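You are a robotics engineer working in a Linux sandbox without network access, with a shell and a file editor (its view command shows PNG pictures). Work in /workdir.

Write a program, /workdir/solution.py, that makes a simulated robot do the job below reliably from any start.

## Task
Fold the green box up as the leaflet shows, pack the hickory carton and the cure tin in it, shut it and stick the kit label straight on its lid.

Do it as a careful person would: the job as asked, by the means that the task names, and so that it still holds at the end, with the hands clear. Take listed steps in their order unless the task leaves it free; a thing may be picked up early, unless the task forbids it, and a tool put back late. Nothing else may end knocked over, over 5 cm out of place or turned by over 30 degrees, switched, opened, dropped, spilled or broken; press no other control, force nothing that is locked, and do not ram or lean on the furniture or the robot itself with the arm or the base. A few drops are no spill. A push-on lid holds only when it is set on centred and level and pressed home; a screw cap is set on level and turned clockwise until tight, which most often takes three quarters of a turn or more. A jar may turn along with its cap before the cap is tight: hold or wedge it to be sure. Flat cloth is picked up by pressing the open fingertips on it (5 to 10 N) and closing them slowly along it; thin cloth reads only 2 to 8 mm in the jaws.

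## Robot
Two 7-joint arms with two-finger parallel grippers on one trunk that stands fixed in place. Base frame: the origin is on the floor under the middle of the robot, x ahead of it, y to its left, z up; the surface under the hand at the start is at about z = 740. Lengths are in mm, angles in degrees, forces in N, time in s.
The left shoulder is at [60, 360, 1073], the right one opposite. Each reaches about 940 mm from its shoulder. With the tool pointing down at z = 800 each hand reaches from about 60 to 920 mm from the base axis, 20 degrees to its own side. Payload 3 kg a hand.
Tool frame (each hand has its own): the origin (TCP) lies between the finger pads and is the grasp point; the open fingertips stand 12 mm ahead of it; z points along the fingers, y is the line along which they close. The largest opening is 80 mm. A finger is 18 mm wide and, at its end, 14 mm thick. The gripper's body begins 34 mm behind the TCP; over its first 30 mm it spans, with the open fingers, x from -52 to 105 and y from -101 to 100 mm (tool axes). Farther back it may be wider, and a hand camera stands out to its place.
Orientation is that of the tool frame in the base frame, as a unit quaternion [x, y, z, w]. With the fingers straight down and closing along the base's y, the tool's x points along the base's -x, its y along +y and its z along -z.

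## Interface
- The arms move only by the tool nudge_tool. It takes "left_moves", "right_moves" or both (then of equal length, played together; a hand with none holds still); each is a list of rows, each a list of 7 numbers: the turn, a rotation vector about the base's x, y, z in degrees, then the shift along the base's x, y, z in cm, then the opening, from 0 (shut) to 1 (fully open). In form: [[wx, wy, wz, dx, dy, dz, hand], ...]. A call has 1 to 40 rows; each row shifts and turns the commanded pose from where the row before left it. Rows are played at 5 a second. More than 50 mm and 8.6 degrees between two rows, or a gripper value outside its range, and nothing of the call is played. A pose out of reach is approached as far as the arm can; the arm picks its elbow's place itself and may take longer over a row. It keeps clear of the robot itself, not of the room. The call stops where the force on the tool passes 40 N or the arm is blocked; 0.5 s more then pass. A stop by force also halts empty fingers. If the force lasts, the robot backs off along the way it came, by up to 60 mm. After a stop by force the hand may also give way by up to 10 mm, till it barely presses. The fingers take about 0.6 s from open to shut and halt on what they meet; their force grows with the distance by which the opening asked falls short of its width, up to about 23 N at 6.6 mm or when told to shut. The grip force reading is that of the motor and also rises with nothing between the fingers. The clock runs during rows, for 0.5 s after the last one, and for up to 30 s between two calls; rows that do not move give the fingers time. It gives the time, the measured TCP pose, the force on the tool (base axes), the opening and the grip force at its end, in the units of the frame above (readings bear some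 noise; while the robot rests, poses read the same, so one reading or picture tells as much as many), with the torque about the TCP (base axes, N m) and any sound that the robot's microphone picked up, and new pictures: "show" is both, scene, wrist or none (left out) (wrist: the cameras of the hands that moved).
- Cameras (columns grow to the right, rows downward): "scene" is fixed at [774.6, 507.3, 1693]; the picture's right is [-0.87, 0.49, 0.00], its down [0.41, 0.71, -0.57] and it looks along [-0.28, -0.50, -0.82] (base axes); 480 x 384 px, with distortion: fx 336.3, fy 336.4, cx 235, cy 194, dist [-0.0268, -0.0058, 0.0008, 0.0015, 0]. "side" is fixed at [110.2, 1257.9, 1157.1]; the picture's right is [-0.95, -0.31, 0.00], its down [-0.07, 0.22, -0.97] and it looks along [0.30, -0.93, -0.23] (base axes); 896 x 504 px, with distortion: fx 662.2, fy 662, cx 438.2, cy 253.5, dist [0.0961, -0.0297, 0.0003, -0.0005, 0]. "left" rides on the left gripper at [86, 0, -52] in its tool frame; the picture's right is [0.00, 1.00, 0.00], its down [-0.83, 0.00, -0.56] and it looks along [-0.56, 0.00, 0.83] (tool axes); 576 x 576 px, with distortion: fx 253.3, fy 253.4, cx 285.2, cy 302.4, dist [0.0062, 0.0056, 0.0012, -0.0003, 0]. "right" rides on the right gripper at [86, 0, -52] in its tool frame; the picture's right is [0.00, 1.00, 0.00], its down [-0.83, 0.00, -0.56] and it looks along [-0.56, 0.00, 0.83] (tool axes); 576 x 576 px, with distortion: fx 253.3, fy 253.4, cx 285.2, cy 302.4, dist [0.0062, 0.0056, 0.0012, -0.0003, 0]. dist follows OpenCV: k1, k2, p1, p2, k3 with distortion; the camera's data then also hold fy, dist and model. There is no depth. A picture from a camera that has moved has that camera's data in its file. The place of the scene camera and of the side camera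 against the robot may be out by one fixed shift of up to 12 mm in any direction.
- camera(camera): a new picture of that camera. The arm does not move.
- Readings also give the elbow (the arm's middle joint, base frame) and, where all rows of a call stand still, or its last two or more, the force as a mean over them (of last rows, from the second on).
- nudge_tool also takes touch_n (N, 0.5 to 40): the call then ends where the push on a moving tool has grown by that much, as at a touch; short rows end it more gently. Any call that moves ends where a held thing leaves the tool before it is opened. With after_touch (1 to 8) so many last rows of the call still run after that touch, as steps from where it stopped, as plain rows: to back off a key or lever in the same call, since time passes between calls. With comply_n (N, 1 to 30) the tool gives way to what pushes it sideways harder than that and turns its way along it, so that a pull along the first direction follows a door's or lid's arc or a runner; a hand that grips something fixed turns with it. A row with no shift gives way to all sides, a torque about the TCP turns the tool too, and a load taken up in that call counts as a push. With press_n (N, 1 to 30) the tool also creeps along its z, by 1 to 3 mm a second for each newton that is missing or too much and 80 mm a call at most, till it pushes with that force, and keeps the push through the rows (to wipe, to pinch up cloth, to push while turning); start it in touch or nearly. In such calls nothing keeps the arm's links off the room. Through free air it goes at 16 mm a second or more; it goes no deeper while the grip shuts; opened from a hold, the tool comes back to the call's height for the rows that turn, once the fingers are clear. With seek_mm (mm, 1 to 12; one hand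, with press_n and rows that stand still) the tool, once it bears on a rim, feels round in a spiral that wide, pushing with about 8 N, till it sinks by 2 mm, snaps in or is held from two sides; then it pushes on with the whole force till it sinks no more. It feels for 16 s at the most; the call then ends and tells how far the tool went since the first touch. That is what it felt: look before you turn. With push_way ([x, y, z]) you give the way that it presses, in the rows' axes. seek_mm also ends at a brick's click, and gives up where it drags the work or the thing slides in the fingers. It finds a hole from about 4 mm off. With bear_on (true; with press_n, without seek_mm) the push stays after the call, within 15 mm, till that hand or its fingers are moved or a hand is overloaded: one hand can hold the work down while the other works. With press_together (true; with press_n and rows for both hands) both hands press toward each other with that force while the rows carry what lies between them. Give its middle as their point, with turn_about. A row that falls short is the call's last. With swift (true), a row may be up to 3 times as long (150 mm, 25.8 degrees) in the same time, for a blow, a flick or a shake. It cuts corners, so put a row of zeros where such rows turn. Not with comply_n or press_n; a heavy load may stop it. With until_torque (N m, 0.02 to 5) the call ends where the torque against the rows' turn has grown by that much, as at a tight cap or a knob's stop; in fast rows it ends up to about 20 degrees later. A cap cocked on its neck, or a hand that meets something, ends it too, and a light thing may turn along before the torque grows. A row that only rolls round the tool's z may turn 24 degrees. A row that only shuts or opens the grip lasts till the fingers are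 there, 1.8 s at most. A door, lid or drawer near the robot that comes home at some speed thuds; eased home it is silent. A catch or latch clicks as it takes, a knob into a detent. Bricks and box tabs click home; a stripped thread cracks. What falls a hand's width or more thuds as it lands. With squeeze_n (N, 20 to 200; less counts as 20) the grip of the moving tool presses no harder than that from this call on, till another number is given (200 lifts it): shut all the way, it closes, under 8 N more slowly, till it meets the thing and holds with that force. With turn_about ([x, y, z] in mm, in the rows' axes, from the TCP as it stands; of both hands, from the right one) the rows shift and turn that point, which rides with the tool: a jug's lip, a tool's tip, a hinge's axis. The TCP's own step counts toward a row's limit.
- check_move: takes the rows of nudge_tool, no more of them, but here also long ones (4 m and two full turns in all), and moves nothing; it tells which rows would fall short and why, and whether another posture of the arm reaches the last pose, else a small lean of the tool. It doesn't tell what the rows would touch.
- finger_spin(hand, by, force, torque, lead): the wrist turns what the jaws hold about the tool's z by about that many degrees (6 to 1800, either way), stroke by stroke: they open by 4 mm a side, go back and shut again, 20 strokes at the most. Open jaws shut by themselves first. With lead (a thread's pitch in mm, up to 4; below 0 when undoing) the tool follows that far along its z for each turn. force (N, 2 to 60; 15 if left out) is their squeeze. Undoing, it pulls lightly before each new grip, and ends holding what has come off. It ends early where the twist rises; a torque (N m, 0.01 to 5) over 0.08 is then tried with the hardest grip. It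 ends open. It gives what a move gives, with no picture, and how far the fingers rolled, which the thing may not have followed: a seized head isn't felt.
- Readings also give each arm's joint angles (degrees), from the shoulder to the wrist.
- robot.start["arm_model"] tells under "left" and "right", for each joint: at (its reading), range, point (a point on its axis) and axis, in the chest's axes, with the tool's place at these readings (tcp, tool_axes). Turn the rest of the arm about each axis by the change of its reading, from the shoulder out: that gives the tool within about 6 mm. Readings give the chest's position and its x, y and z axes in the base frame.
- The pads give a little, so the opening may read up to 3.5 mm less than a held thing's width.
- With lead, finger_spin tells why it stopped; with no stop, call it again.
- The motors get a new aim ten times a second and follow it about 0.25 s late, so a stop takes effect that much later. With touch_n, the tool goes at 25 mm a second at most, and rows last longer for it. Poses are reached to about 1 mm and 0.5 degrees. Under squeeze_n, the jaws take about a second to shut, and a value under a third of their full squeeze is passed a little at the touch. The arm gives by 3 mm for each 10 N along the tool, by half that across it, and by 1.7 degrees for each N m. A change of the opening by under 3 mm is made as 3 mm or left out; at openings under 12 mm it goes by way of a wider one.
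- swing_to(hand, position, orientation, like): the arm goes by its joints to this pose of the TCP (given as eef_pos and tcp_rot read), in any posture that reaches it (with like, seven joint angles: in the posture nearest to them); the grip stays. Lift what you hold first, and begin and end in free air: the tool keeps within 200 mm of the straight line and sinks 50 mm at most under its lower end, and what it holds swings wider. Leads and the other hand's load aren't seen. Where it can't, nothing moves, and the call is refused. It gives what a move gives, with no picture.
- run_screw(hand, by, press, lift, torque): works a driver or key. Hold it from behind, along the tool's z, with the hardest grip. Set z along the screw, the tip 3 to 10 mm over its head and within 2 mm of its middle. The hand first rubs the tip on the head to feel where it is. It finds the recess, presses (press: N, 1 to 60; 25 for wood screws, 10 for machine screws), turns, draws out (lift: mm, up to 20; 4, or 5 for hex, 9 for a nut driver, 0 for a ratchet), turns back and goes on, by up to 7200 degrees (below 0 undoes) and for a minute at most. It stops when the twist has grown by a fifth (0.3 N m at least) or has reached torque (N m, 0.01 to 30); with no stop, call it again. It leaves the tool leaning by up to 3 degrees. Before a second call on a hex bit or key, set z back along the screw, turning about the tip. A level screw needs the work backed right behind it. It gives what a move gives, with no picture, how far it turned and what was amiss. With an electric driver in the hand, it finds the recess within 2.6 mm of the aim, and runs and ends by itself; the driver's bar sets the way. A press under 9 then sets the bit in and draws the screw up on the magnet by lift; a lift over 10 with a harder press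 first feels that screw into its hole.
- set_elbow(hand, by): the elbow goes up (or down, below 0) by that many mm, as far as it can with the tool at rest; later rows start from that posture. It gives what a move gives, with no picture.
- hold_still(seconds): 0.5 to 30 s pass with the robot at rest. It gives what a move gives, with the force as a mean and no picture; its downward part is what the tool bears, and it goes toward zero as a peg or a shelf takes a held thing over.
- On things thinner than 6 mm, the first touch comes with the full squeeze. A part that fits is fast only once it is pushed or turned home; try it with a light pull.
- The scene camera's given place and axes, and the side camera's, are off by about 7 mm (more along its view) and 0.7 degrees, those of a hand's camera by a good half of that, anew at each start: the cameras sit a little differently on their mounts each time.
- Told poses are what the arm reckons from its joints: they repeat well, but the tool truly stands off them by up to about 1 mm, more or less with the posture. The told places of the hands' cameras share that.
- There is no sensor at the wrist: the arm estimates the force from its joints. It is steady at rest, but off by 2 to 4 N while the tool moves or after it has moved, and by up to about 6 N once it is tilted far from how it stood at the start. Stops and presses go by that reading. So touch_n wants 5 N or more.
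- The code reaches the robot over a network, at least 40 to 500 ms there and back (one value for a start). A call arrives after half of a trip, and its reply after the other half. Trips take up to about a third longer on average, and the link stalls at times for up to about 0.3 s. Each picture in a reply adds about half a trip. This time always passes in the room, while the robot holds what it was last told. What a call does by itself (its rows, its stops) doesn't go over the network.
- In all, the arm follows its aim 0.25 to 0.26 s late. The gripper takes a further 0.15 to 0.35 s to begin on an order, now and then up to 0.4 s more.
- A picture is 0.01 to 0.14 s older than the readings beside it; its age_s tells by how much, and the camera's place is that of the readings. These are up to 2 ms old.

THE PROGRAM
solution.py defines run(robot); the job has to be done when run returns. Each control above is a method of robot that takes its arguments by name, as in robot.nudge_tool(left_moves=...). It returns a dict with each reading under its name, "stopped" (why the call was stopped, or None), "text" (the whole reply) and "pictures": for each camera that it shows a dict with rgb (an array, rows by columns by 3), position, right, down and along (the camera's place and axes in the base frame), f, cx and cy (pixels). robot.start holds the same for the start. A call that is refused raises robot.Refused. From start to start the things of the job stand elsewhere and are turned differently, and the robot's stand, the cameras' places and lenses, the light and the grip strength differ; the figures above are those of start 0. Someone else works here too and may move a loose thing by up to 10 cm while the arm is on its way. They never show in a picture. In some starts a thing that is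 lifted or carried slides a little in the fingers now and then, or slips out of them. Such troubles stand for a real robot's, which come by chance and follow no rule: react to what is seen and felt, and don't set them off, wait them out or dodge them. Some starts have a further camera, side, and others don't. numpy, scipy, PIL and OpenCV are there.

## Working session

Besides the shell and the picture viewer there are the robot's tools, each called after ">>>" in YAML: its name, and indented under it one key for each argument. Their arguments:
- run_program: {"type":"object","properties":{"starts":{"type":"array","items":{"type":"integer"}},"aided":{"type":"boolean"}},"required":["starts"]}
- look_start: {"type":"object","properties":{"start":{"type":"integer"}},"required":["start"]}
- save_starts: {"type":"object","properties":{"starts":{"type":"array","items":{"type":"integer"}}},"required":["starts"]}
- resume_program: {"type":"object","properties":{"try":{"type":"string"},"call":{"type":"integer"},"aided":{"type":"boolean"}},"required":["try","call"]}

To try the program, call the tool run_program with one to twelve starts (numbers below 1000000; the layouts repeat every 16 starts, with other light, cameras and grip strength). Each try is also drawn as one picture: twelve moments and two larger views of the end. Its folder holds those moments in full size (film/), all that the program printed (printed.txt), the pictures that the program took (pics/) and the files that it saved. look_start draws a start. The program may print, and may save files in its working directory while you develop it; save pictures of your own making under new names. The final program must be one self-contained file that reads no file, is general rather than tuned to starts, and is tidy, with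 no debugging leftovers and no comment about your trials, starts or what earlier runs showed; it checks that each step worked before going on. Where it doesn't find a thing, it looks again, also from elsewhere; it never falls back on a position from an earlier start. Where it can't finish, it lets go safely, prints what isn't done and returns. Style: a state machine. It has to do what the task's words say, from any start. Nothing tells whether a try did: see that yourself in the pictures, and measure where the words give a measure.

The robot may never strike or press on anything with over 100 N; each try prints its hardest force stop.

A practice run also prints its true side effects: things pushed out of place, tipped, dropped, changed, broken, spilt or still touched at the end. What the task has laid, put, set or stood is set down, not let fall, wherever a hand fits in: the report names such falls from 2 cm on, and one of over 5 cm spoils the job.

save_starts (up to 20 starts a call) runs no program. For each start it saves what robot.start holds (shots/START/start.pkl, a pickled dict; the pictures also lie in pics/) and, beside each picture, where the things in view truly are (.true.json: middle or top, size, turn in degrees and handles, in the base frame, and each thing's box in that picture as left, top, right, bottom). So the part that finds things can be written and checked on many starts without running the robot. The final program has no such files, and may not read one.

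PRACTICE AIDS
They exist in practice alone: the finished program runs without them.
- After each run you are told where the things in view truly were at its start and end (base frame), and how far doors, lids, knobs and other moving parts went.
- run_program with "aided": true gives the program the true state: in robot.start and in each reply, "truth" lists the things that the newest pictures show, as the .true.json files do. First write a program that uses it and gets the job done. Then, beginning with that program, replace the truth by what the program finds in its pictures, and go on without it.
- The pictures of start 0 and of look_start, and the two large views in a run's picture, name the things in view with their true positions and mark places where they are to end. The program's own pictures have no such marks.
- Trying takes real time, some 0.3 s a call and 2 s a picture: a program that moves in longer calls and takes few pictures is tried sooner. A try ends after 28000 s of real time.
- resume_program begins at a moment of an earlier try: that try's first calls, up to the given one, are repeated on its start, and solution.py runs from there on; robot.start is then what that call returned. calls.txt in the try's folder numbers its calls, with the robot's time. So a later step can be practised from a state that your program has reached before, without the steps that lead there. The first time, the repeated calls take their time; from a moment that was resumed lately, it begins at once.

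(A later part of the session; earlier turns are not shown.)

```bash
cd /workdir && cat src/f_job.py
```

```text
# ---------------------------------------------------------------- the job

class Job:
    """The state machine. Each state looks, hands over if its part is done, and else acts and comes again."""

    VISITS = 7

    def __init__(self, robot):
        self.arms = Arms(robot)
        self.mounts = {side: np.zeros(6) for side in SIDES}
        self.visits = Counter()
        self.box = self.room = self.label = None
        self.edge = 0.0        # the x of the table's near edge
        self.lies = {}
        self.packed = set()
        self.views = []        # the pictures of the last look
        self.worked = []       # creases that were bent since the last look
        self.fresh = False     # nothing was touched since the last look
        self.taken_from = None  # the grip at which the carried item was picked up

    def run(self, state=None):
        state = state or self.survey
        while state:
            self.visits[state] += 1
            if self.visits[state] > self.VISITS:
                print(f"Not done: could not {state.__doc__}, so the steps after it were left out too.")
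                break
            try:
                state = state()
            except Trouble as trouble:
                print(f"{state.__name__}: {trouble}")
                self.let_go()
        self.let_go()

    def let_go(self):
        """Put back what is carried, open both hands and take them up; one that steadies the box goes last."""
        arms = self.arms
        arms.frame, self.fresh = TABLE, False
        first, last = sorted(SIDES, key=lambda side: (arms.pinches(side), -arms.at(side).tip[2]))
        for side in (first, last, first):
            try:
                if side == LEFT and self.taken_from and arms.gap(LEFT) > arms.asked_gap[LEFT] + 1.5:
                    rise = max(0, 115 - arms.at(LEFT).tip[2])
                    arms.one(LEFT, [moved(arms.at(LEFT), 0, 0, rise), moved(self.taken_from, 0, 0, 100)], step=20)
                    self.set_down(self.taken_from, 80)
                if arms.at(side).tip[2] < 270:
                    clear = drawn_back(arms.at(side), 50)
                    above = drawn_in(side, moved(clear, 0, 0, max(0, 210 - clear.tip[2])), 750)
                    path = [clear, above, drawn_in(side, way((*clear.tip[:2], 300), straightened(clear.turn)), 720)]
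                    arms.one(side, [jaws(arms.gap(side) + 36)] * 3 + path, step=20, giving=True)
                    arms.unwind(side)
            except Trouble as trouble:
                print(f"letting go: {trouble}")
        self.taken_from = None

    # ------------------------------------------------------------ looking

    def snap(self, paths, step=45):
        """Play {side: waypoints}, come to rest and give the views of these hands."""
        self.arms.both({side: path + [STILL] * 2 for side, path in paths.items()}, step, 8.4, show="wrist")
        return [View(self.arms, side, self.mounts[side]) for side in paths]

    def lookout(self, side, v=20):
        """The way to a place from which this hand's camera sees the whole box."""
        goal, here = mirrored(side, way((250, v, 360), lean(20) * OUTWARD, 80)), self.arms.at(side)
        path = []
        if here.tip[2] < 280:
            path.append(Way(vec(side * max(side * here.tip[0], 230), max(here.tip[1], -30), 290)))
        if (goal.turn * here.turn.inv()).magnitude() > np.radians(130):
            path.append(way((side * 230, v, 320), FORWARD))
        return path + [goal]

    def look(self):
        """Measure the box with both hand cameras, and make its frame the arms' frame."""
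        box, arms = self.box, self.arms
        if not self.fresh:
            views = []
            for v in (20, -70, 110):
                middle = placed(box.pose, MIDDLE * (box["back"] < 30))
                arms.frame = vec(np.clip(middle[0] - 60 * (box["back"] < 30), 420, 600), np.clip(middle[1], 0, 210), WORK_YAW)
                views = self.snap({side: self.lookout(side, v) for side in SIDES})
                if follow_box(box, views, self.worked) > 0.5:
                    break
                if box["back"] < 30 and (blank := find_blank(views)):
                    box.state[:3] = blank.pose
            else:
                raise Trouble("the box does not look as it should")
            for side in SIDES:
                arms.unwind(side)
            self.worked, self.fresh, self.views = [], True, views
        arms.frame = box.pose.copy()
        return box

    def bend(self, creases):
        """Note what the creases should come to in the move that follows."""
        for crease, angle in creases.items():
            self.box[crease] = angle
        self.worked, self.fresh = self.worked + list(creases), False

    def bring_box(self, side, grip, goal):
        if self.is_off(goal, 8, 2):
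            self.box.state[:3] = goal
            carry_box(self.arms, side, grip, goal)
        self.fresh = False

    def stands_at(self, goal):
        """Whether the box, its walls rolled, stands at this pose. If not, it is taken there."""
        if not self.is_off(goal, 25, 6):
            return True
        self.bring_box(RIGHT, pinch_front_wall(self.arms, RIGHT, 90, 36), goal)
        leave_front_wall(self.arms, RIGHT)
        return False

    def is_off(self, goal, distance, angle):
        pose = self.box.pose
        return np.linalg.norm(pose[:2] - goal[:2]) > distance or abs(wrap(pose[2] - goal[2])) > angle

    @property
    def places(self):
        return Places(self.edge, self.label)

    # ------------------------------------------------------------ states

    def survey(self):
        """find the things on the table"""
        again = self.visits[self.survey] - 1
        self.arms.frame, views = vec(35 * (again % 3), 45 * wrap(again, 3), 0), []
        for left, right in (((400, 300, 180), (400, -150, 180)), ((540, 330, 90), (540, -100, 120)),
                            ((540, 200, 269), (540, -200, 270))):
            views += self.snap({side: [way((x, y, 300), upright(heading), 80)]
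                                for side, (x, y, heading) in zip(SIDES, (left, right))})
        self.box = find_blank(views)
        if self.box is None:
            raise Trouble("the blank is not in sight")
        spread = np.r_[20, 20, 10, np.zeros(len(SLOT))]
        fit_edges(self.box, views, spread, (12, 8))
        if fit_edges(self.box, views, spread, mounts=list(self.mounts.values())) < 0.7:
            raise Trouble("the blank is not clearly seen")
        self.edge = find_table_edge(views)
        self.label = find_label(views, self.edge)
        self.lies = {item: find_item(item, views, self.edge) for item in ITEMS}
        if self.label is None or None in self.lies.values():
            raise Trouble("the label, the carton or the tin is not in sight")
        self.room = Room(views, self.edge, self.box.hulls() + [footprint(lie) for lie in self.lies.values()],
                         [placed(self.label.pose, FEEDER * 1.08)])
        self.arms.one(LEFT, [way((500, 300, 300), upright(180))], step=45, angle=8.4)
        return self.clear_table

    def clear_table(self):
        """move the carton and the tin out of the way"""
        banned = work_area(self.box.pose, self.places)
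        in_way = [item for item in ITEMS if (banned & Plan.cover([footprint(self.lies[item], -8)])).any()]
        if not in_way:
            return self.place_blank
        item = max(in_way, key=lambda item: self.lies[item].pose[1])
        lie = self.locate(item)
        others = Plan.cover([footprint(self.lies[other], 45) for other in ITEMS if other != item])
        goal = parking_place(lie, banned | others, self.room, self.edge)
        if goal is None:
            raise Trouble(f"there is no room for the {item.name}")
        height = self.pick(item, 17, 34)
        place = way((*goal[:2], height), rot(Z, goal[2]) * ITEM_GRIP)
        self.arms.one(LEFT, [moved(place, 0, 0, 34)])
        self.lies[item] = Lie(goal, lie.size)
        self.set_down(place, 80)
        self.locate(item)
        return self.clear_table

    def place_blank(self):
        """slide the blank to where it is folded"""
        arms = self.arms
        self.look()
        if not self.is_off(self.places.flat, 20, 5) and abs(self.box.pose[0] - self.places.flat[0]) < 10:
            return self.raise_front
        plan = next_cage(slide_paths(self.box.pose, self.places.flat), self.room)
        if plan is None:
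            raise Trouble("there is no way to get at the blank")
        cage, poses = plan

        def caged(stages):
            paths = {}
            for side, (edges, turn) in cage.items():
                inward = -rot(Z, poses[:, 2].mean()).apply(edges[0][1] + edges[1][1])
                rise = 0.4 * min(arms.jolts[side], 2)
                paths[side] = [way(in_notch(edges, pose[None], turn, play)[0] + Z * (z + rise), cornered(turn, inward), 0)
                               for pose, z, play in stages]
            return paths

        arms.frame, self.fresh = TABLE, False
        arms.both(caged([(poses[0], 150, 9)]), step=45, angle=8.4)
        for side in SIDES:
            arms.unwind(side, 30)
        arms.both(caged([(poses[0], 14, 9)]), step=45)
        arms.both(caged([(poses[0], 1.1, 9), (poses[0], 1.1, 3)]), step=3)
        arms.both(caged([(pose, 1.1, 3) for pose in poses[1:]]), step=11, loaded=True)
        self.box.state[:3] = poses[-1]
        arms.both(caged([(poses[-1], 3, 8), (poses[-1], 150, 8)]), step=40)
        return self.place_blank

    def raise_front(self):
        """fold up the front wall"""
        box = self.look()
        if box["front"] > 58:
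            return self.raise_back
        if box["front"] < 12 and self.is_off(self.places.flat, 26, 8):
            return self.place_blank
        angle = box["front"]
        self.bend({"front": 86, ("front ear", LEFT): -24, ("front ear", RIGHT): -24})
        fold_front_wall(self.arms, angle)
        return self.raise_front

    def raise_back(self):
        """fold up the back wall"""
        arms, box = self.arms, self.look()
        if box["back"] > 52:
            return self.fold_ears
        slope = box["back"] + 0.75 * box["lid"]
        if slope < 22:
            grip, slope = pinch_front_wall(arms, RIGHT, box["front"]), 27
            self.bring_box(RIGHT, grip, self.places.back)
            self.bend({"back": slope})
            crease_back_wall(arms, grip)
        self.bend({"back": 64})
        u = next((u for u in (-20, 0, 20) if in_reach(LEFT, placed(box.pose, vec(u, -165, 0)), 285)), 35)
        fold_back_wall(arms, slope, u)
        return self.raise_back

    def fold_ears(self):
        """fold in the four ears"""
        arms, box = self.arms, self.look()
        for side in SIDES:
            ears = [ear for ear in ("back ear", "front ear") if box[ear, side] < 58]
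            if ears:
                grip = pinch_front_wall(arms, -side, box["front"], 68, 17)
                self.bring_box(-side, grip, self.places.work[side])
                arms.press(-side, 8, bear_on=True)
                self.bend({(ear, side): 78 for ear in ears})
                if "back ear" in ears:
                    fold_back_ear(arms, side, box["back"])
                if "front ear" in ears:
                    fold_front_ear(arms, side)
                leave_front_wall(arms, -side)
                return self.fold_ears
        return self.raise_sides

    def raise_sides(self):
        """fold up the side walls"""
        arms, box = self.arms, self.look()
        for side in SIDES:
            if box["outer", side] < 30:
                grip = pinch_front_wall(arms, -side, box["front"])
                self.bring_box(-side, grip, self.places.work[side])
                self.bend({("outer", side): 42})
                raise_side_flap(arms, side, grip, not box.firm)
                leave_front_wall(arms, -side)
                return self.raise_sides
        return self.roll_right

    def roll_right(self):
        """roll the right wall over its ears"""
        return self.roll(RIGHT, self.roll_right, self.roll_left)

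    def roll_left(self):
        """roll the left wall over its ears"""
        return self.roll(LEFT, self.roll_left, self.pack)

    def is_rolled(self, side):
        return self.box["outer", side] > 80 and self.box["rim", side] + self.box["inner", side] > 160

    def roll(self, side, again, onward):
        arms, box = self.arms, self.look()
        if self.is_rolled(side):
            box.lock(side)
            return onward
        if box["outer", side] < 20:
            return self.raise_sides
        first, grip = not box.firm, None
        if not first or self.is_off(self.places.work[side], 30, 12):
            grip = pinch_front_wall(arms, -side, box["front"])
            self.bring_box(-side, grip, self.places.work[side])
        if first and grip:
            leave_front_wall(arms, -side)
            return again
        if first:
            hold_by_tuck(arms, -side, box, 72, 86, 30)
        else:
            arms.press(-side, 10, bear_on=True)
        slope, curled = box["outer", side], box["rim", side] + box["inner", side] > 60
        self.bend({("outer", side): 50, ("rim", side): 45, ("inner", side): 60})
        if curled:
            gather_side_flap(arms, side)
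        else:
            curl_side_flap(arms, side, slope)
        if first:
            arms.press(-side, 7, path=[mirrored(-side, on_tuck(87, 101, 0, 0, 30))], step=8, bear_on=True)
        if seat_side_wall(arms, side):
            box.state[[SLOT[name, side] for name in ("outer", "rim", "inner", "front ear", "back ear")]] = 90
            box["front"] = box["back"] = 90
            self.worked = [("outer", side)]
            if first:
                self.bend({"lid": -8})
                arms.sided(-side, [on_tuck(87, slope, 0, 0, 30) for slope in (95, 88, 81, 74, 67, 60, 67, 74)], step=20)
        leave_side_wall(arms, side)
        (leave_tuck if first else leave_front_wall)(arms, -side)
        return again

    def pack(self):
        """pack the carton and the tin"""
        arms, box = self.arms, self.look()
        self.packed |= {item for item in ITEMS if lies_in_box(item, self.views, box.pose)}
        for item, u in zip(ITEMS, (40, -40)):
            if item not in self.packed:
                self.fresh = False
                self.locate(item)
                height = self.pick(item, 10, 95)
                arms.frame = box.pose.copy()
                turn = lean(-np.sign(u) * 8) * rot(Z, -90) * ITEM_GRIP
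                views = self.snap({LEFT: [way((-260, -25, height + 96), turn), way((u, -25, height + 96), turn)]}, 30)
                held = find_item(item, views, self.edge, 96)
                v = -25 - local(box.pose, held.pose * (1, 1, 0))[1] if held else 0
                arms.ease_in(LEFT, [way((u, v, height + 74), turn), way((u, v + 5, height + 39), turn)])
                self.set_down(way((u, v + 5, height + CARD + 6), turn), self.lies[item].size[1] + 12)
                arms.one(LEFT, [way((u, -30, 115), turn), way((-230, -30, 150), turn)])
                return self.pack
        return self.fold_wings

    def fold_wings(self):
        """fold in the lid's wings"""
        arms, box = self.arms, self.look()
        sides = [side for side in SIDES if box["wing", side] < 66]
        if not sides:
            return self.fold_tuck
        side = sides[0]
        if self.stands_at(self.places.work[side]):
            self.bend({("wing", side): 85})
            hold_by_tuck(arms, -side, box, 90, 101)
            fold_wing(arms, side, 101)
            leave_tuck(arms, -side)
        return self.fold_wings

    def fold_tuck(self):
        """crease the tuck flap"""
        arms, box = self.arms, self.look()
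        if box["tuck"] > 35:
            return self.shut
        if self.stands_at(self.places.work[RIGHT]):
            grip = pinch_front_wall(arms, LEFT, 90, 36)
            arms.press(LEFT, 10, bear_on=True)
            hold_by_tuck(arms, RIGHT, box, 90, 88, 52)
            self.bend({"lid": -28, "tuck": 53})
            fold_tuck(arms, RIGHT, 52)
            leave_tuck(arms, RIGHT)
            self.bring_box(LEFT, grip, self.places.shut)
            leave_front_wall(arms, LEFT)
        return self.fold_tuck

    def shut(self):
        """shut the lid"""
        arms, box = self.arms, self.look()
        if box.lid_slope > 168:
            return self.stick_label
        if box.lid_slope < 100 and not self.stands_at(self.places.shut):
            return self.shut
        slope, tuck = box.lid_slope, min(box["tuck"], 56)  # seen edge on, it may read as folded flat
        self.bend({"lid": 90})
        box["tuck"] = box["wing", LEFT] = box["wing", RIGHT] = 90
        shut_lid(arms, slope, tuck)
        return self.shut

    def stick_label(self):
        """stick the label on the lid"""
        arms, box = self.arms, self.look()
        if self.label_on_lid():
            return self.press_label
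        self.fresh = False
        side = self.face_label()
        peel_label(arms, side)
        if fit_edges(Label(self.label.pose, self.label.state[3]), self.snap({side: []}), vec(3, 3, 2, 0)) > 0.6:
            raise Trouble("the label is still on its feeder")
        arms.frame = box.pose.copy()
        offer_label(arms, side)
        lay_label(arms, side, self.held_label(side))
        return self.press_label

    def press_label(self):
        """press the label down"""
        self.look()
        self.fresh = False
        smooth_label(self.arms, -label_hand(self.label))
        return self.finish

    def finish(self):
        """check the result"""
        if self.look().lid_slope < 168:
            print("Not done: the lid has come open again.")
        elif not self.label_on_lid():
            print("Not done: the label does not lie straight in its place on the lid.")

    # ------------------------------------------------------------ items and label

    def face_label(self):
        """Measure the label from near by, and make its frame the arms' frame. Gives the hand that peels it."""
        arms, side = self.arms, label_hand(self.label)
        if side == LEFT:
            arms.frame = TABLE
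            arms.one(RIGHT, [way((520, -400, 360), upright(270)), way((440, -760, 340), upright(270))], step=45)
            arms.one(LEFT, [way((440, 0, 280), upright(90))], step=45)
        arms.frame = self.label.pose.copy()
        views = self.snap({side: [mirrored(side, way((-30, 0, 205), OUTWARD, 80))]})
        if fit_edges(self.label, views, vec(6, 6, 3, 0)) < 0.75:
            arms.frame = TABLE
            for x, y in ((560, -200), (460, -80)):
                views += self.snap({side: [way((x, y, 300), upright(180 + 90 * side))]})
            self.label = find_label(views, self.edge) or self.label
            raise Trouble("the label is not where it was")
        arms.frame = self.label.pose.copy()
        return side

    def held_label(self, side):
        """The pose of the label that hangs from this hand, as the other one sees it against the lid."""
        arms = self.arms
        plane = rot(Z, arms.frame[2]) * LABEL_SLOPE, arms.on_table(side).tip
        views = self.snap({-side: [way((-side * 210, 110, 220), upright(90 + 45 * side), 0),
                                   way((LABEL_SPOT[0], 115, 170), PRESSER)]}, 40)
        label = Label(vec(0, 32, 0), 0, plane)
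        if fit_edges(label, views, vec(10, 15, 8, 5), (18, 8, 4, 3)) < 0.6:
            print("The label is not clearly seen in the jaws; it is laid as it was gripped.")
            return vec(0, 30, 0)
        return label.pose

    def label_on_lid(self):
        pose = self.box.pose
        label = Label(vec(*placed(pose, LABEL_SPOT)[:2], pose[2]), LABEL_SPOT[2])
        return fit_edges(label, self.views, vec(6, 6, 4, 0)) > 0.6 and abs(label.pose[2] - pose[2]) < 5

    def locate(self, item):
        """Look at an item from near by; where it is gone, look for it all over the left of the table."""
        self.arms.frame, views = TABLE, []
        x, y = self.lies[item].pose[:2]
        for spot, heading in (((np.clip(x - 20, 400, 760), np.clip(y, 200, 620), 190), 180), ((450, 300, 300), 180),
                              ((600, 330, 300), 90), ((600, 200, 300), 180), ((600, 250, 300), 260)):
            views += self.snap({LEFT: [way(spot, upright(heading), 80)]})
            lie = find_item(item, views, self.edge)
            if lie:
                self.lies[item] = lie
                return lie
        raise Trouble(f"the {item.name} is not in sight")

    def pick(self, item, depth, lift):
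        """Take an item across its width with the left hand and lift it. Gives the fingertips' height on it."""
        arms = self.arms
        for _ in range(4):
            pose, size = self.lies[item]
            if from_shoulder(LEFT, pose) > 768:
                draw_item_in(arms, self.lies[item])
                self.locate(item)
                continue
            headings = [180 + wrap(pose[2] + flip - 180) for flip in (0, 180)]
            heading = max((h for h in headings if 70 <= h <= 265),
                          key=lambda h: min(20, self.room.clearance(pose * (1, 1, 0) + hand_footprint(h)).min()) - abs(h - 180) / 100)
            grip = way((*pose[:2], size[2] - depth), rot(Z, heading) * ITEM_GRIP, 80)
            lie = find_item(item, self.snap({LEFT: [moved(grip, 0, 0, depth + z) for z in (120, 60)]}), self.edge)
            if lie is None:
                self.locate(item)
                continue
            self.lies[item] = lie
            if np.linalg.norm(lie.pose[:2] - pose[:2]) < 8 and abs(wrap(lie.pose[2] - pose[2], 180)) < 6:
                break
        else:
            raise Trouble(f"the {item.name} does not keep still")
        arms.one(LEFT, [moved(grip, 0, 0, depth + 8)])
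        arms.ease_in(LEFT, [grip])
        arms.one(LEFT, [jaws(size[1] - 6)] * 2)
        if abs(arms.gap(LEFT) - size[1] + 1.5) > 3:
            raise Trouble(f"the {item.name} is not in the jaws")
        self.taken_from = grip._replace(gap=None)
        arms.one(LEFT, [moved(self.taken_from, 0, 0, lift)])
        return grip.tip[2]

    def set_down(self, place, gap):
        """Lower the carried item until it stands, at place or a little above it, and let go."""
        arms = self.arms
        arms.one(LEFT, [moved(place, 0, 0, 14)])
        arms.one(LEFT, [moved(place, 0, 0, -1)], step=4, touch_n=6)
        arms.one(LEFT, [jaws(gap)] * 3 + [moved(place, 0, 0, 55)._replace(gap=gap)])
        self.taken_from = None


def run(robot):
    Job(robot).run()
```

```bash
cd /workdir && cat src/d_plan.py && cat src/b_model.py
```

```text
# ---------------------------------------------------------------- where things go

WORK_YAW = -90.0        # the front wall faces the robot
MIDDLE = vec(0, 60, 0)  # of the flat blank
CAGES = (("front", "back"), ("front", "tuck"), ("front", "wing"), ("wing", "wing"))


def from_shoulder(side, points):
    return np.linalg.norm(points[..., :2] - SHOULDER[side], axis=-1)


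def label_hand(label):
    """The hand that gets at the label's free end."""
    return RIGHT if from_shoulder(RIGHT, placed(label.pose, -26 * Y)) > 355 else LEFT


class Places:
    """The poses of the box for the parts of the job, given the table's near edge and the label on its feeder."""

    def __init__(self, edge, label):
        feeder = placed(label.pose, outline_points(FEEDER[[0, 4, 6, 2]])[0])

        def off_feeder(x, y, room, v=-30):
            """This pose, or one farther left, so that the right hand has room beside the box at v."""
            beside = feeder[np.abs(feeder[:, 0] - x - v) < 110, 1]
            return vec(x, max([y, *(beside + room)]), WORK_YAW)

        x = float(np.clip(500, edge + 85, edge + 235))
        self.flat = vec(edge + 165, 120, WORK_YAW)
        self.back = off_feeder(min(x, edge + 175), 120, 365)  # to raise the back wall
        self.work = {LEFT: vec(x, 120, WORK_YAW), RIGHT: off_feeder(x, 205, 410)}  # for a hand beside that side
        self.shut = off_feeder(x, 50, 235, 100) if label_hand(label) == RIGHT else vec(x, 20, -70)


def in_reach(side, points, nearest=310, farthest=785):
    """Whether the hand gets to these points with its fingers down."""
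    distance = from_shoulder(side, points)
    return (distance > nearest) & (distance < farthest)


def drawn_in(side, w, farthest):
    """A waypoint on the table, taken toward the shoulder where it lies farther out than that."""
    excess = max(0, from_shoulder(side, w.tip) - farthest)
    return moved(w, *excess * unit(SHOULDER[side] - w.tip[:2]), 0)


def hand_footprint(heading):
    """Points round the hand's body and camera, seen from above, from the middle of the fingertips."""
    points = [(x, y, 0) for x in (-31, 31) for y in (-100, -50, 0, 50, 100)] + [(-52, 0, 0), (70, 0, 0), (106, 0, 0)]
    return upright(heading).apply(points)


def finger_extent(turn, normal):
    """How far the shut fingers stand out from their middle along a level direction."""
    return 9 * np.abs(normal @ turn.apply(X)) + 14 * np.abs(normal @ turn.apply(Y))


def slide_paths(start, goal):
    """Ways for the flat blank, as poses: over to where it can turn freely, round, and on to its goal."""
    turn = wrap(goal[2] - start[2])
    first, last = placed(start, MIDDLE) + Z * start[2], placed(goal, MIDDLE) + Z * (start[2] + turn)
    paths = []
    for nearer in (0, 25, 50, 75, 100):
        pivot = last - X * nearer
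        keys = [first, pivot - Z * turn, pivot, last] if abs(turn) > 45 or nearer else [first, last]
        path = np.vstack([first] + [np.linspace(old, new, int(np.linalg.norm((new - old) / (20, 20, 5))) + 2)[1:]
                                    for old, new in zip(keys, keys[1:])])
        paths.append(path - rot(Z, path[:, 2:]).apply(MIDDLE))
    return paths


def notch(kind, side):
    """An inner corner of the blank's outline: a point and an outward normal for each of its edges."""
    edges = {"front": (((167, -80, 0), X), ((180, -66, 0), -Y)),
             "back": (((167, 80, 0), X), ((180, 66, 0), Y)),
             "wing": (((142, 126.6, 0), vec(0.073, 0.997, 0)), ((130, 153, 0), vec(0.843, -0.539, 0))),
             "tuck": (((95, 280, 0), X), ((97, 254.7, 0), vec(0.332, 0.943, 0)))}[kind]
    return [(vec(*point) * (side, 1, 1), normal * (side, 1, 1)) for point, normal in edges]


def in_notch(edges, poses, turn, play):
    """Where the shut fingers stand in a notch of the blank at these poses, play away from both edges."""
    yaws = rot(Z, poses[:, 2:])
    normals = np.stack([yaws.apply(normal) for _, normal in edges], axis=1)
    points = np.stack([yaws.apply(point) + poses * (1, 1, 0) for point, _ in edges], axis=1)
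    levels = np.sum(normals * points, axis=2) + finger_extent(turn, normals) + play
    return np.linalg.solve(normals[..., :2], levels[..., None])[..., 0] @ np.eye(2, 3)


def run_lengths(flags):
    """For each entry, how many in a row are set from there on."""
    stops = np.where(np.r_[flags, False], len(flags), np.arange(len(flags) + 1))
    return np.minimum.accumulate(stops[::-1])[:0:-1] - np.arange(len(flags))


def cages_along(path, room):
    """Cover a path with cages: a finger of each hand in two opposite notches of the blank.

    Gives, for each stretch, {side: (notch, turn)} and its poses. The last may end short of the goal.
    """
    options = []
    for (near, far), flip, order in product(CAGES, SIDES, (1, -1)):
        notches = dict(zip(SIDES, (notch(near, flip), notch(far, -flip))[::order]))
        turns, lengths, tips = {}, {}, {}
        for side in SIDES:
            turns[side], runs = [], []
            for heading in (180, 150, 210, 120, 240, 180 + 90 * side):
                tips[side] = in_notch(notches[side], path, upright(heading), 6)
                clearance = room.clearance(tips[side][:, None] + hand_footprint(heading)).min(axis=1)
                turns[side].append(upright(heading))
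                runs.append(run_lengths(in_reach(side, tips[side]) & (clearance > 5)))
            lengths[side] = np.array(runs)
        across = unit(tips[LEFT] - tips[RIGHT])[:, 1]
        length = np.min([run_lengths(across > cos(58))] + [lengths[side].max(axis=0) for side in SIDES], axis=0)
        options.append((length + 0.3 * np.maximum(across, 0) + 0.5 * (far != "wing"), notches, turns, lengths))
    stretches, first = [], 0
    while first < len(path) - 1:
        merit, notches, turns, lengths = max(options, key=lambda option: option[0][first])
        count = int(merit[first])
        if count < 2:
            break
        cage = {side: (notches[side], turns[side][np.argmax(lengths[side][:, first] >= count)]) for side in SIDES}
        stretches.append((cage, path[first:first + count]))
        first += count - 1
    return stretches


def next_cage(paths, room):
    """The first stretch of the best of these paths; None if the hands cannot get at the blank."""
    def cost(plan):
        rank, stretches = plan
        return np.linalg.norm((stretches[-1][1][-1] - paths[rank][-1]) / (8, 8, 1)) + len(stretches) + 0.3 * rank

    plans = [(rank, stretches) for rank, path in enumerate(paths) if (stretches := cages_along(path, room))]
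    return min(plans, key=cost)[1][0] if plans else None


def work_area(start, places):
    """The cells that the blank, the box and the hands beside them will pass over."""
    poses = np.vstack(slide_paths(start, places.flat)[::2] + [places.back])
    hulls = [hull for pose in poses for hull in Box.flat(pose).hulls()]
    hulls.append(placed(places.work[LEFT], block((-345, 120), (-75, 135), [0])))
    hulls.append(placed(places.work[RIGHT], block((-150, 205), (-140, 300), [0])))
    return ndimage.distance_transform_edt(~Plan.cover(hulls)) * Plan.CELL < 30


def footprint(lie, margin=0):
    return placed(lie.pose, slab(lie.size[0] + 2 * margin, lie.size[1] + 2 * margin, 0, 0))


def parking_place(lie, banned, room, edge):
    """The nearest pose at which an item is out of the way and the left hand has room; or None."""
    grid = Plan.grid(0)
    usable = in_reach(LEFT, grid, 370, 755) & (grid[..., 1] > 0)
    usable &= (grid[..., 0] > edge + 75) & (grid[..., 0] < edge + 480)
    best = np.inf, None
    for heading in (90, 135, 180, 225):
        covered = correlate(banned.astype(np.float32), Plan.stencil([slab(*lie.size[:2], 0, 0)], heading, 80))
        spots = grid[usable & (covered < 0.5)]
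        clearance = room.clearance(spots[:, None] + hand_footprint(heading)).min(axis=1)
        costs = np.linalg.norm(spots[:, :2] - lie.pose[:2], axis=1) + 10 * np.maximum(60 - clearance, 0)
        costs += 2 * np.maximum(from_shoulder(LEFT, spots) - 660, 0)
        costs[clearance < 10] = np.inf
        if len(costs) and costs.min() < best[0]:
            best = costs.min(), vec(*spots[np.argmin(costs), :2], heading)
    return best[1]


# ---------------------------------------------------------------- the box

CARD = 3.0
HALF_U, HALF_V = 108.2, 66.6   # the floor's creases
WALL_U = 105.0                 # the ears' creases, and the middle of a rolled side wall
WALL_HEIGHT = 65.0
LID_U, LID_LENGTH = 97.0, 129.4

# name: parent, a point on the crease, the way from the crease into the panel, outline when flat
MIDDLE_PANELS = {
    "floor": (None, (0, 0), (0, 1), [(108.2, -66.6), (108.2, 66.6)]),
    "front": ("floor", (0, -66.6), (0, -1), [(105, -131.6), (105, -66.6)]),
    "back": ("floor", (0, 66.6), (0, 1), [(105, 66.6), (105, 131.6)]),
    "lid": ("back", (0, 131.6), (0, 1), [(97, 131.6), (97, 261)]),
    "tuck": ("lid", (0, 261), (0, 1), [(92, 261), (92, 303), (85, 314.5), (73, 319.8)]),
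}
SIDE_PANELS = {
    "outer": ("floor", (108.2, 0), (1, 0), [(108.2, -67.5), (173.3, -67.5), (173.3, 67.5), (108.2, 67.5)]),
    "rim": ("outer", (173.3, 0), (1, 0), [(173.3, -63), (180.1, -63), (180.1, 63), (173.3, 63)]),
    "inner": ("rim", (180.1, 0), (1, 0), [(180.1, -63), (243, -60.4), (243, 60.4), (180.1, 63)]),
    "front ear": ("front", (105, 0), (1, 0), [(105, -129.3), (142, -126.6), (167, -113.5), (167, -70), (105, -70)]),
    "back ear": ("back", (105, 0), (1, 0), [(105, 70), (167, 70), (167, 113.5), (142, 126.6), (105, 129.3)]),
    "wing": ("lid", (97, 0), (1, 0), [(97, 133.5), (113, 139), (130, 153), (153, 189), (153, 235), (97, 254.7)]),
}


class Panel:
    """A convex piece of the blank, with points along its outline."""

    def __init__(self, parent, crease, outward, outline):
        self.parent = parent
        self.pivot = vec(*crease, CARD / 2)
        self.axis = np.cross(vec(*outward, 0), Z)
        self.corners = np.array([(u, v, CARD / 2) for u, v in outline])
        self.rim, self.rim_out, self.normals = outline_points(self.corners)
        self.rim_along = np.cross(Z, self.rim_out)
        self.offsets = np.sum(self.normals * self.corners, axis=1)


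def outline_points(corners, spacing=7):
    """Points along a level anticlockwise outline, their outward normals, and the sides' normals."""
    sides = np.roll(corners, -1, axis=0) - corners
    normals = unit(np.cross(sides, Z))
    points, outs = [], []
    for corner, side, normal in zip(corners, sides, normals):
        count = max(1, int(np.linalg.norm(side) / spacing))
        points += [corner + side * (k + 0.5) / count for k in range(count)]
        outs += [normal] * count
    return np.array(points), np.array(outs), normals


def build_panels():
    def flipped(outline):
        return [(-u, v) for u, v in reversed(outline)]

    panels = {name: Panel(parent, crease, outward, half + flipped(half))
              for name, (parent, crease, outward, half) in MIDDLE_PANELS.items()}
    for side in SIDES:
        for name, (parent, (u, v), _, outline) in SIDE_PANELS.items():
            panels[name, side] = Panel(parent if parent in MIDDLE_PANELS else (parent, side), (side * u, v),
                                       (side, 0), outline if side == RIGHT else flipped(outline))
    return panels


PANELS = build_panels()
SLOT = {name: 3 + k for k, name in enumerate(list(PANELS)[1:])}
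RIM_OWNER = np.concatenate([np.full(len(panel.rim), SLOT.get(name, 0)) for name, panel in PANELS.items()])
LARGE_CREASES = ["front", "back", "lid", "tuck", ("outer", LEFT), ("outer", RIGHT)]


def fold_matrix(axis, angle):
    cross = np.array([[0, -axis[2], axis[1]], [axis[2], 0, -axis[0]], [-axis[1], axis[0], 0]])
    return np.eye(3) + sin(angle) * cross + (1 - cos(angle)) * cross @ cross


class Box:
    """The box as a vector: x, y, yaw and the fold angle of each crease."""

    def __init__(self, state):
        self.state = np.array(state, float)
        self.last_seen = self.state.copy()
        self.firm = set()  # creases that the rolled walls have locked square

    @classmethod
    def flat(cls, pose):
        return cls(np.r_[pose, np.zeros(len(SLOT))])

    @property
    def pose(self):
        return self.state[:3]

    def __getitem__(self, crease):
        return self.state[SLOT[crease]]

    def __setitem__(self, crease, angle):
        self.state[SLOT[crease]] = angle

    def lock(self, side):
        self.firm |= {"front", "back"} | {(name, side) for name in SIDE_PANELS if name != "wing"}
        for crease in self.firm:
            self[crease] = 90

    def frames(self):
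        """For each panel, the turn and shift that take it from the flat blank to its place."""
        frames = {}
        for name, panel in PANELS.items():
            if panel.parent is None:
                frames[name] = fold_matrix(Z, self.state[2]), vec(*self.state[:2], 0)
            else:
                turn, shift = frames[panel.parent]
                fold = fold_matrix(panel.axis, self[name])
                frames[name] = turn @ fold, shift + turn @ (panel.pivot - fold @ panel.pivot)
        return frames

    @property
    def lid_slope(self):
        """The lid's angle over the table: 0 when flat behind the box, 180 when shut."""
        return self["back"] + self["lid"]

    def hulls(self):
        return [PANELS[name].corners @ turn.T + shift for name, (turn, shift) in self.frames().items()]

    def rims(self, eye):
        """Outline points of the faces that are turned to the eye, their normals and tangents."""
        points, outs, tangents = [], [], []
        for name, (turn, shift) in self.frames().items():
            panel = PANELS[name]
            facing = np.clip((eye - shift) @ turn[:, 2] / 20, -1, 1)
            points.append(panel.rim @ turn.T + shift + turn[:, 2] * facing * CARD / 2)
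            outs.append(panel.rim_out @ turn.T)
            tangents.append(panel.rim_along @ turn.T)
        return np.vstack(points), np.vstack(outs), np.vstack(tangents)

    def contrast(self, view, points, outs, tangents):
        """The image to search, the points with no card behind them, and those with card far behind."""
        distance = np.linalg.norm(points - view.eye, axis=1)
        across = unit(np.cross(points - view.eye, tangents))
        across *= (np.sign(np.sum(across * outs, axis=1)) * np.maximum(distance / 100, 4))[:, None]
        shows = self.depth(view.eye, unit(points - outs - view.eye)) > distance - 5
        beyond = self.depth(view.eye, unit(points + across - view.eye))
        return view.greenness, shows & np.isinf(beyond), shows & (beyond > distance + 10)

    def depth(self, eye, rays):
        """How far each ray goes before it meets the card."""
        nearest = np.full(len(rays), np.inf)
        for name, (turn, shift) in self.frames().items():
            panel = PANELS[name]
            origin, along = (eye - shift) @ turn, rays @ turn
            slope = np.where(np.abs(along[:, 2]) < 1e-6, 1e-6, along[:, 2])
            for face in (0, CARD):
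                reach = (face - origin[2]) / slope
                spots = origin + along * reach[:, None]
                inside = (spots @ panel.normals.T < panel.offsets + 1.3).all(axis=1)
                nearest = np.where(inside & (reach > 0), np.minimum(nearest, reach), nearest)
        return nearest


# ---------------------------------------------------------------- the other things

def block(xs, ys, zs):
    return np.array([(x, y, z) for x in xs for y in ys for z in zs], float)


def slab(length, width, bottom, top):
    return block((-length / 2, length / 2), (-width / 2, width / 2), (bottom, top))


def is_pink(view):
    red, green, blue = np.moveaxis(view.rgb, 2, 0)
    return (red - green > 4 + 0.07 * red) & (blue - green > -0.25 * (red - green)) & (green > 0.4 * red)


def is_orange(view):
    red, green, blue = np.moveaxis(view.rgb, 2, 0)
    return (red - blue > 6 + 0.3 * red) & (np.abs((red + blue) / 2 - green) < 0.25 * (red - blue))


Item = namedtuple("Item", "name size colour")
CARTON = Item("hickory carton", (110, 52, 21), is_orange)
TIN = Item("cure tin", (90, 54, 21), is_pink)
ITEMS = (CARTON, TIN)

# How an item lies: its pose, and its length, width and height that way up.
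Lie = namedtuple("Lie", "pose size")

LABEL_WIDTH, LABEL_LENGTH = 76.0, 114.0
FEEDER_HEIGHT = 75.0
FEEDER = block((-60, 60), (-33, 85), (0, FEEDER_HEIGHT))  # in the label's frame; the label juts out toward -y


class Label:
    """The label on a plane, given by its turn and origin: x, y, yaw and height. Its long side is its own y."""

    CORNERS = block((-1, 1), (-1, 1), [0])[[0, 2, 3, 1]] * vec(LABEL_WIDTH, LABEL_LENGTH, 0) / 2
    RIM, OUTS, _ = outline_points(CORNERS, 4)

    def __init__(self, pose, height, plane=(Rotation.identity(), 0)):
        self.state = np.r_[pose, height]
        self.plane = plane

    @property
    def pose(self):
        return self.state[:3]

    def rims(self, _eye):
        turn, origin = self.plane
        points, outs = placed(self.pose, self.RIM) + Z * self.state[3], rot(Z, self.state[2]).apply(self.OUTS)
        return turn.apply(points) + origin, turn.apply(outs), turn.apply(np.cross(Z, outs))

    def contrast(self, view, points, outs, _tangents):
        beside = view.sample(view.light, view.project(points + 8 * outs)[None])[0]
        dark = beside < 0.6 * view.table_light
        return view.light, dark, np.zeros_like(dark)
```

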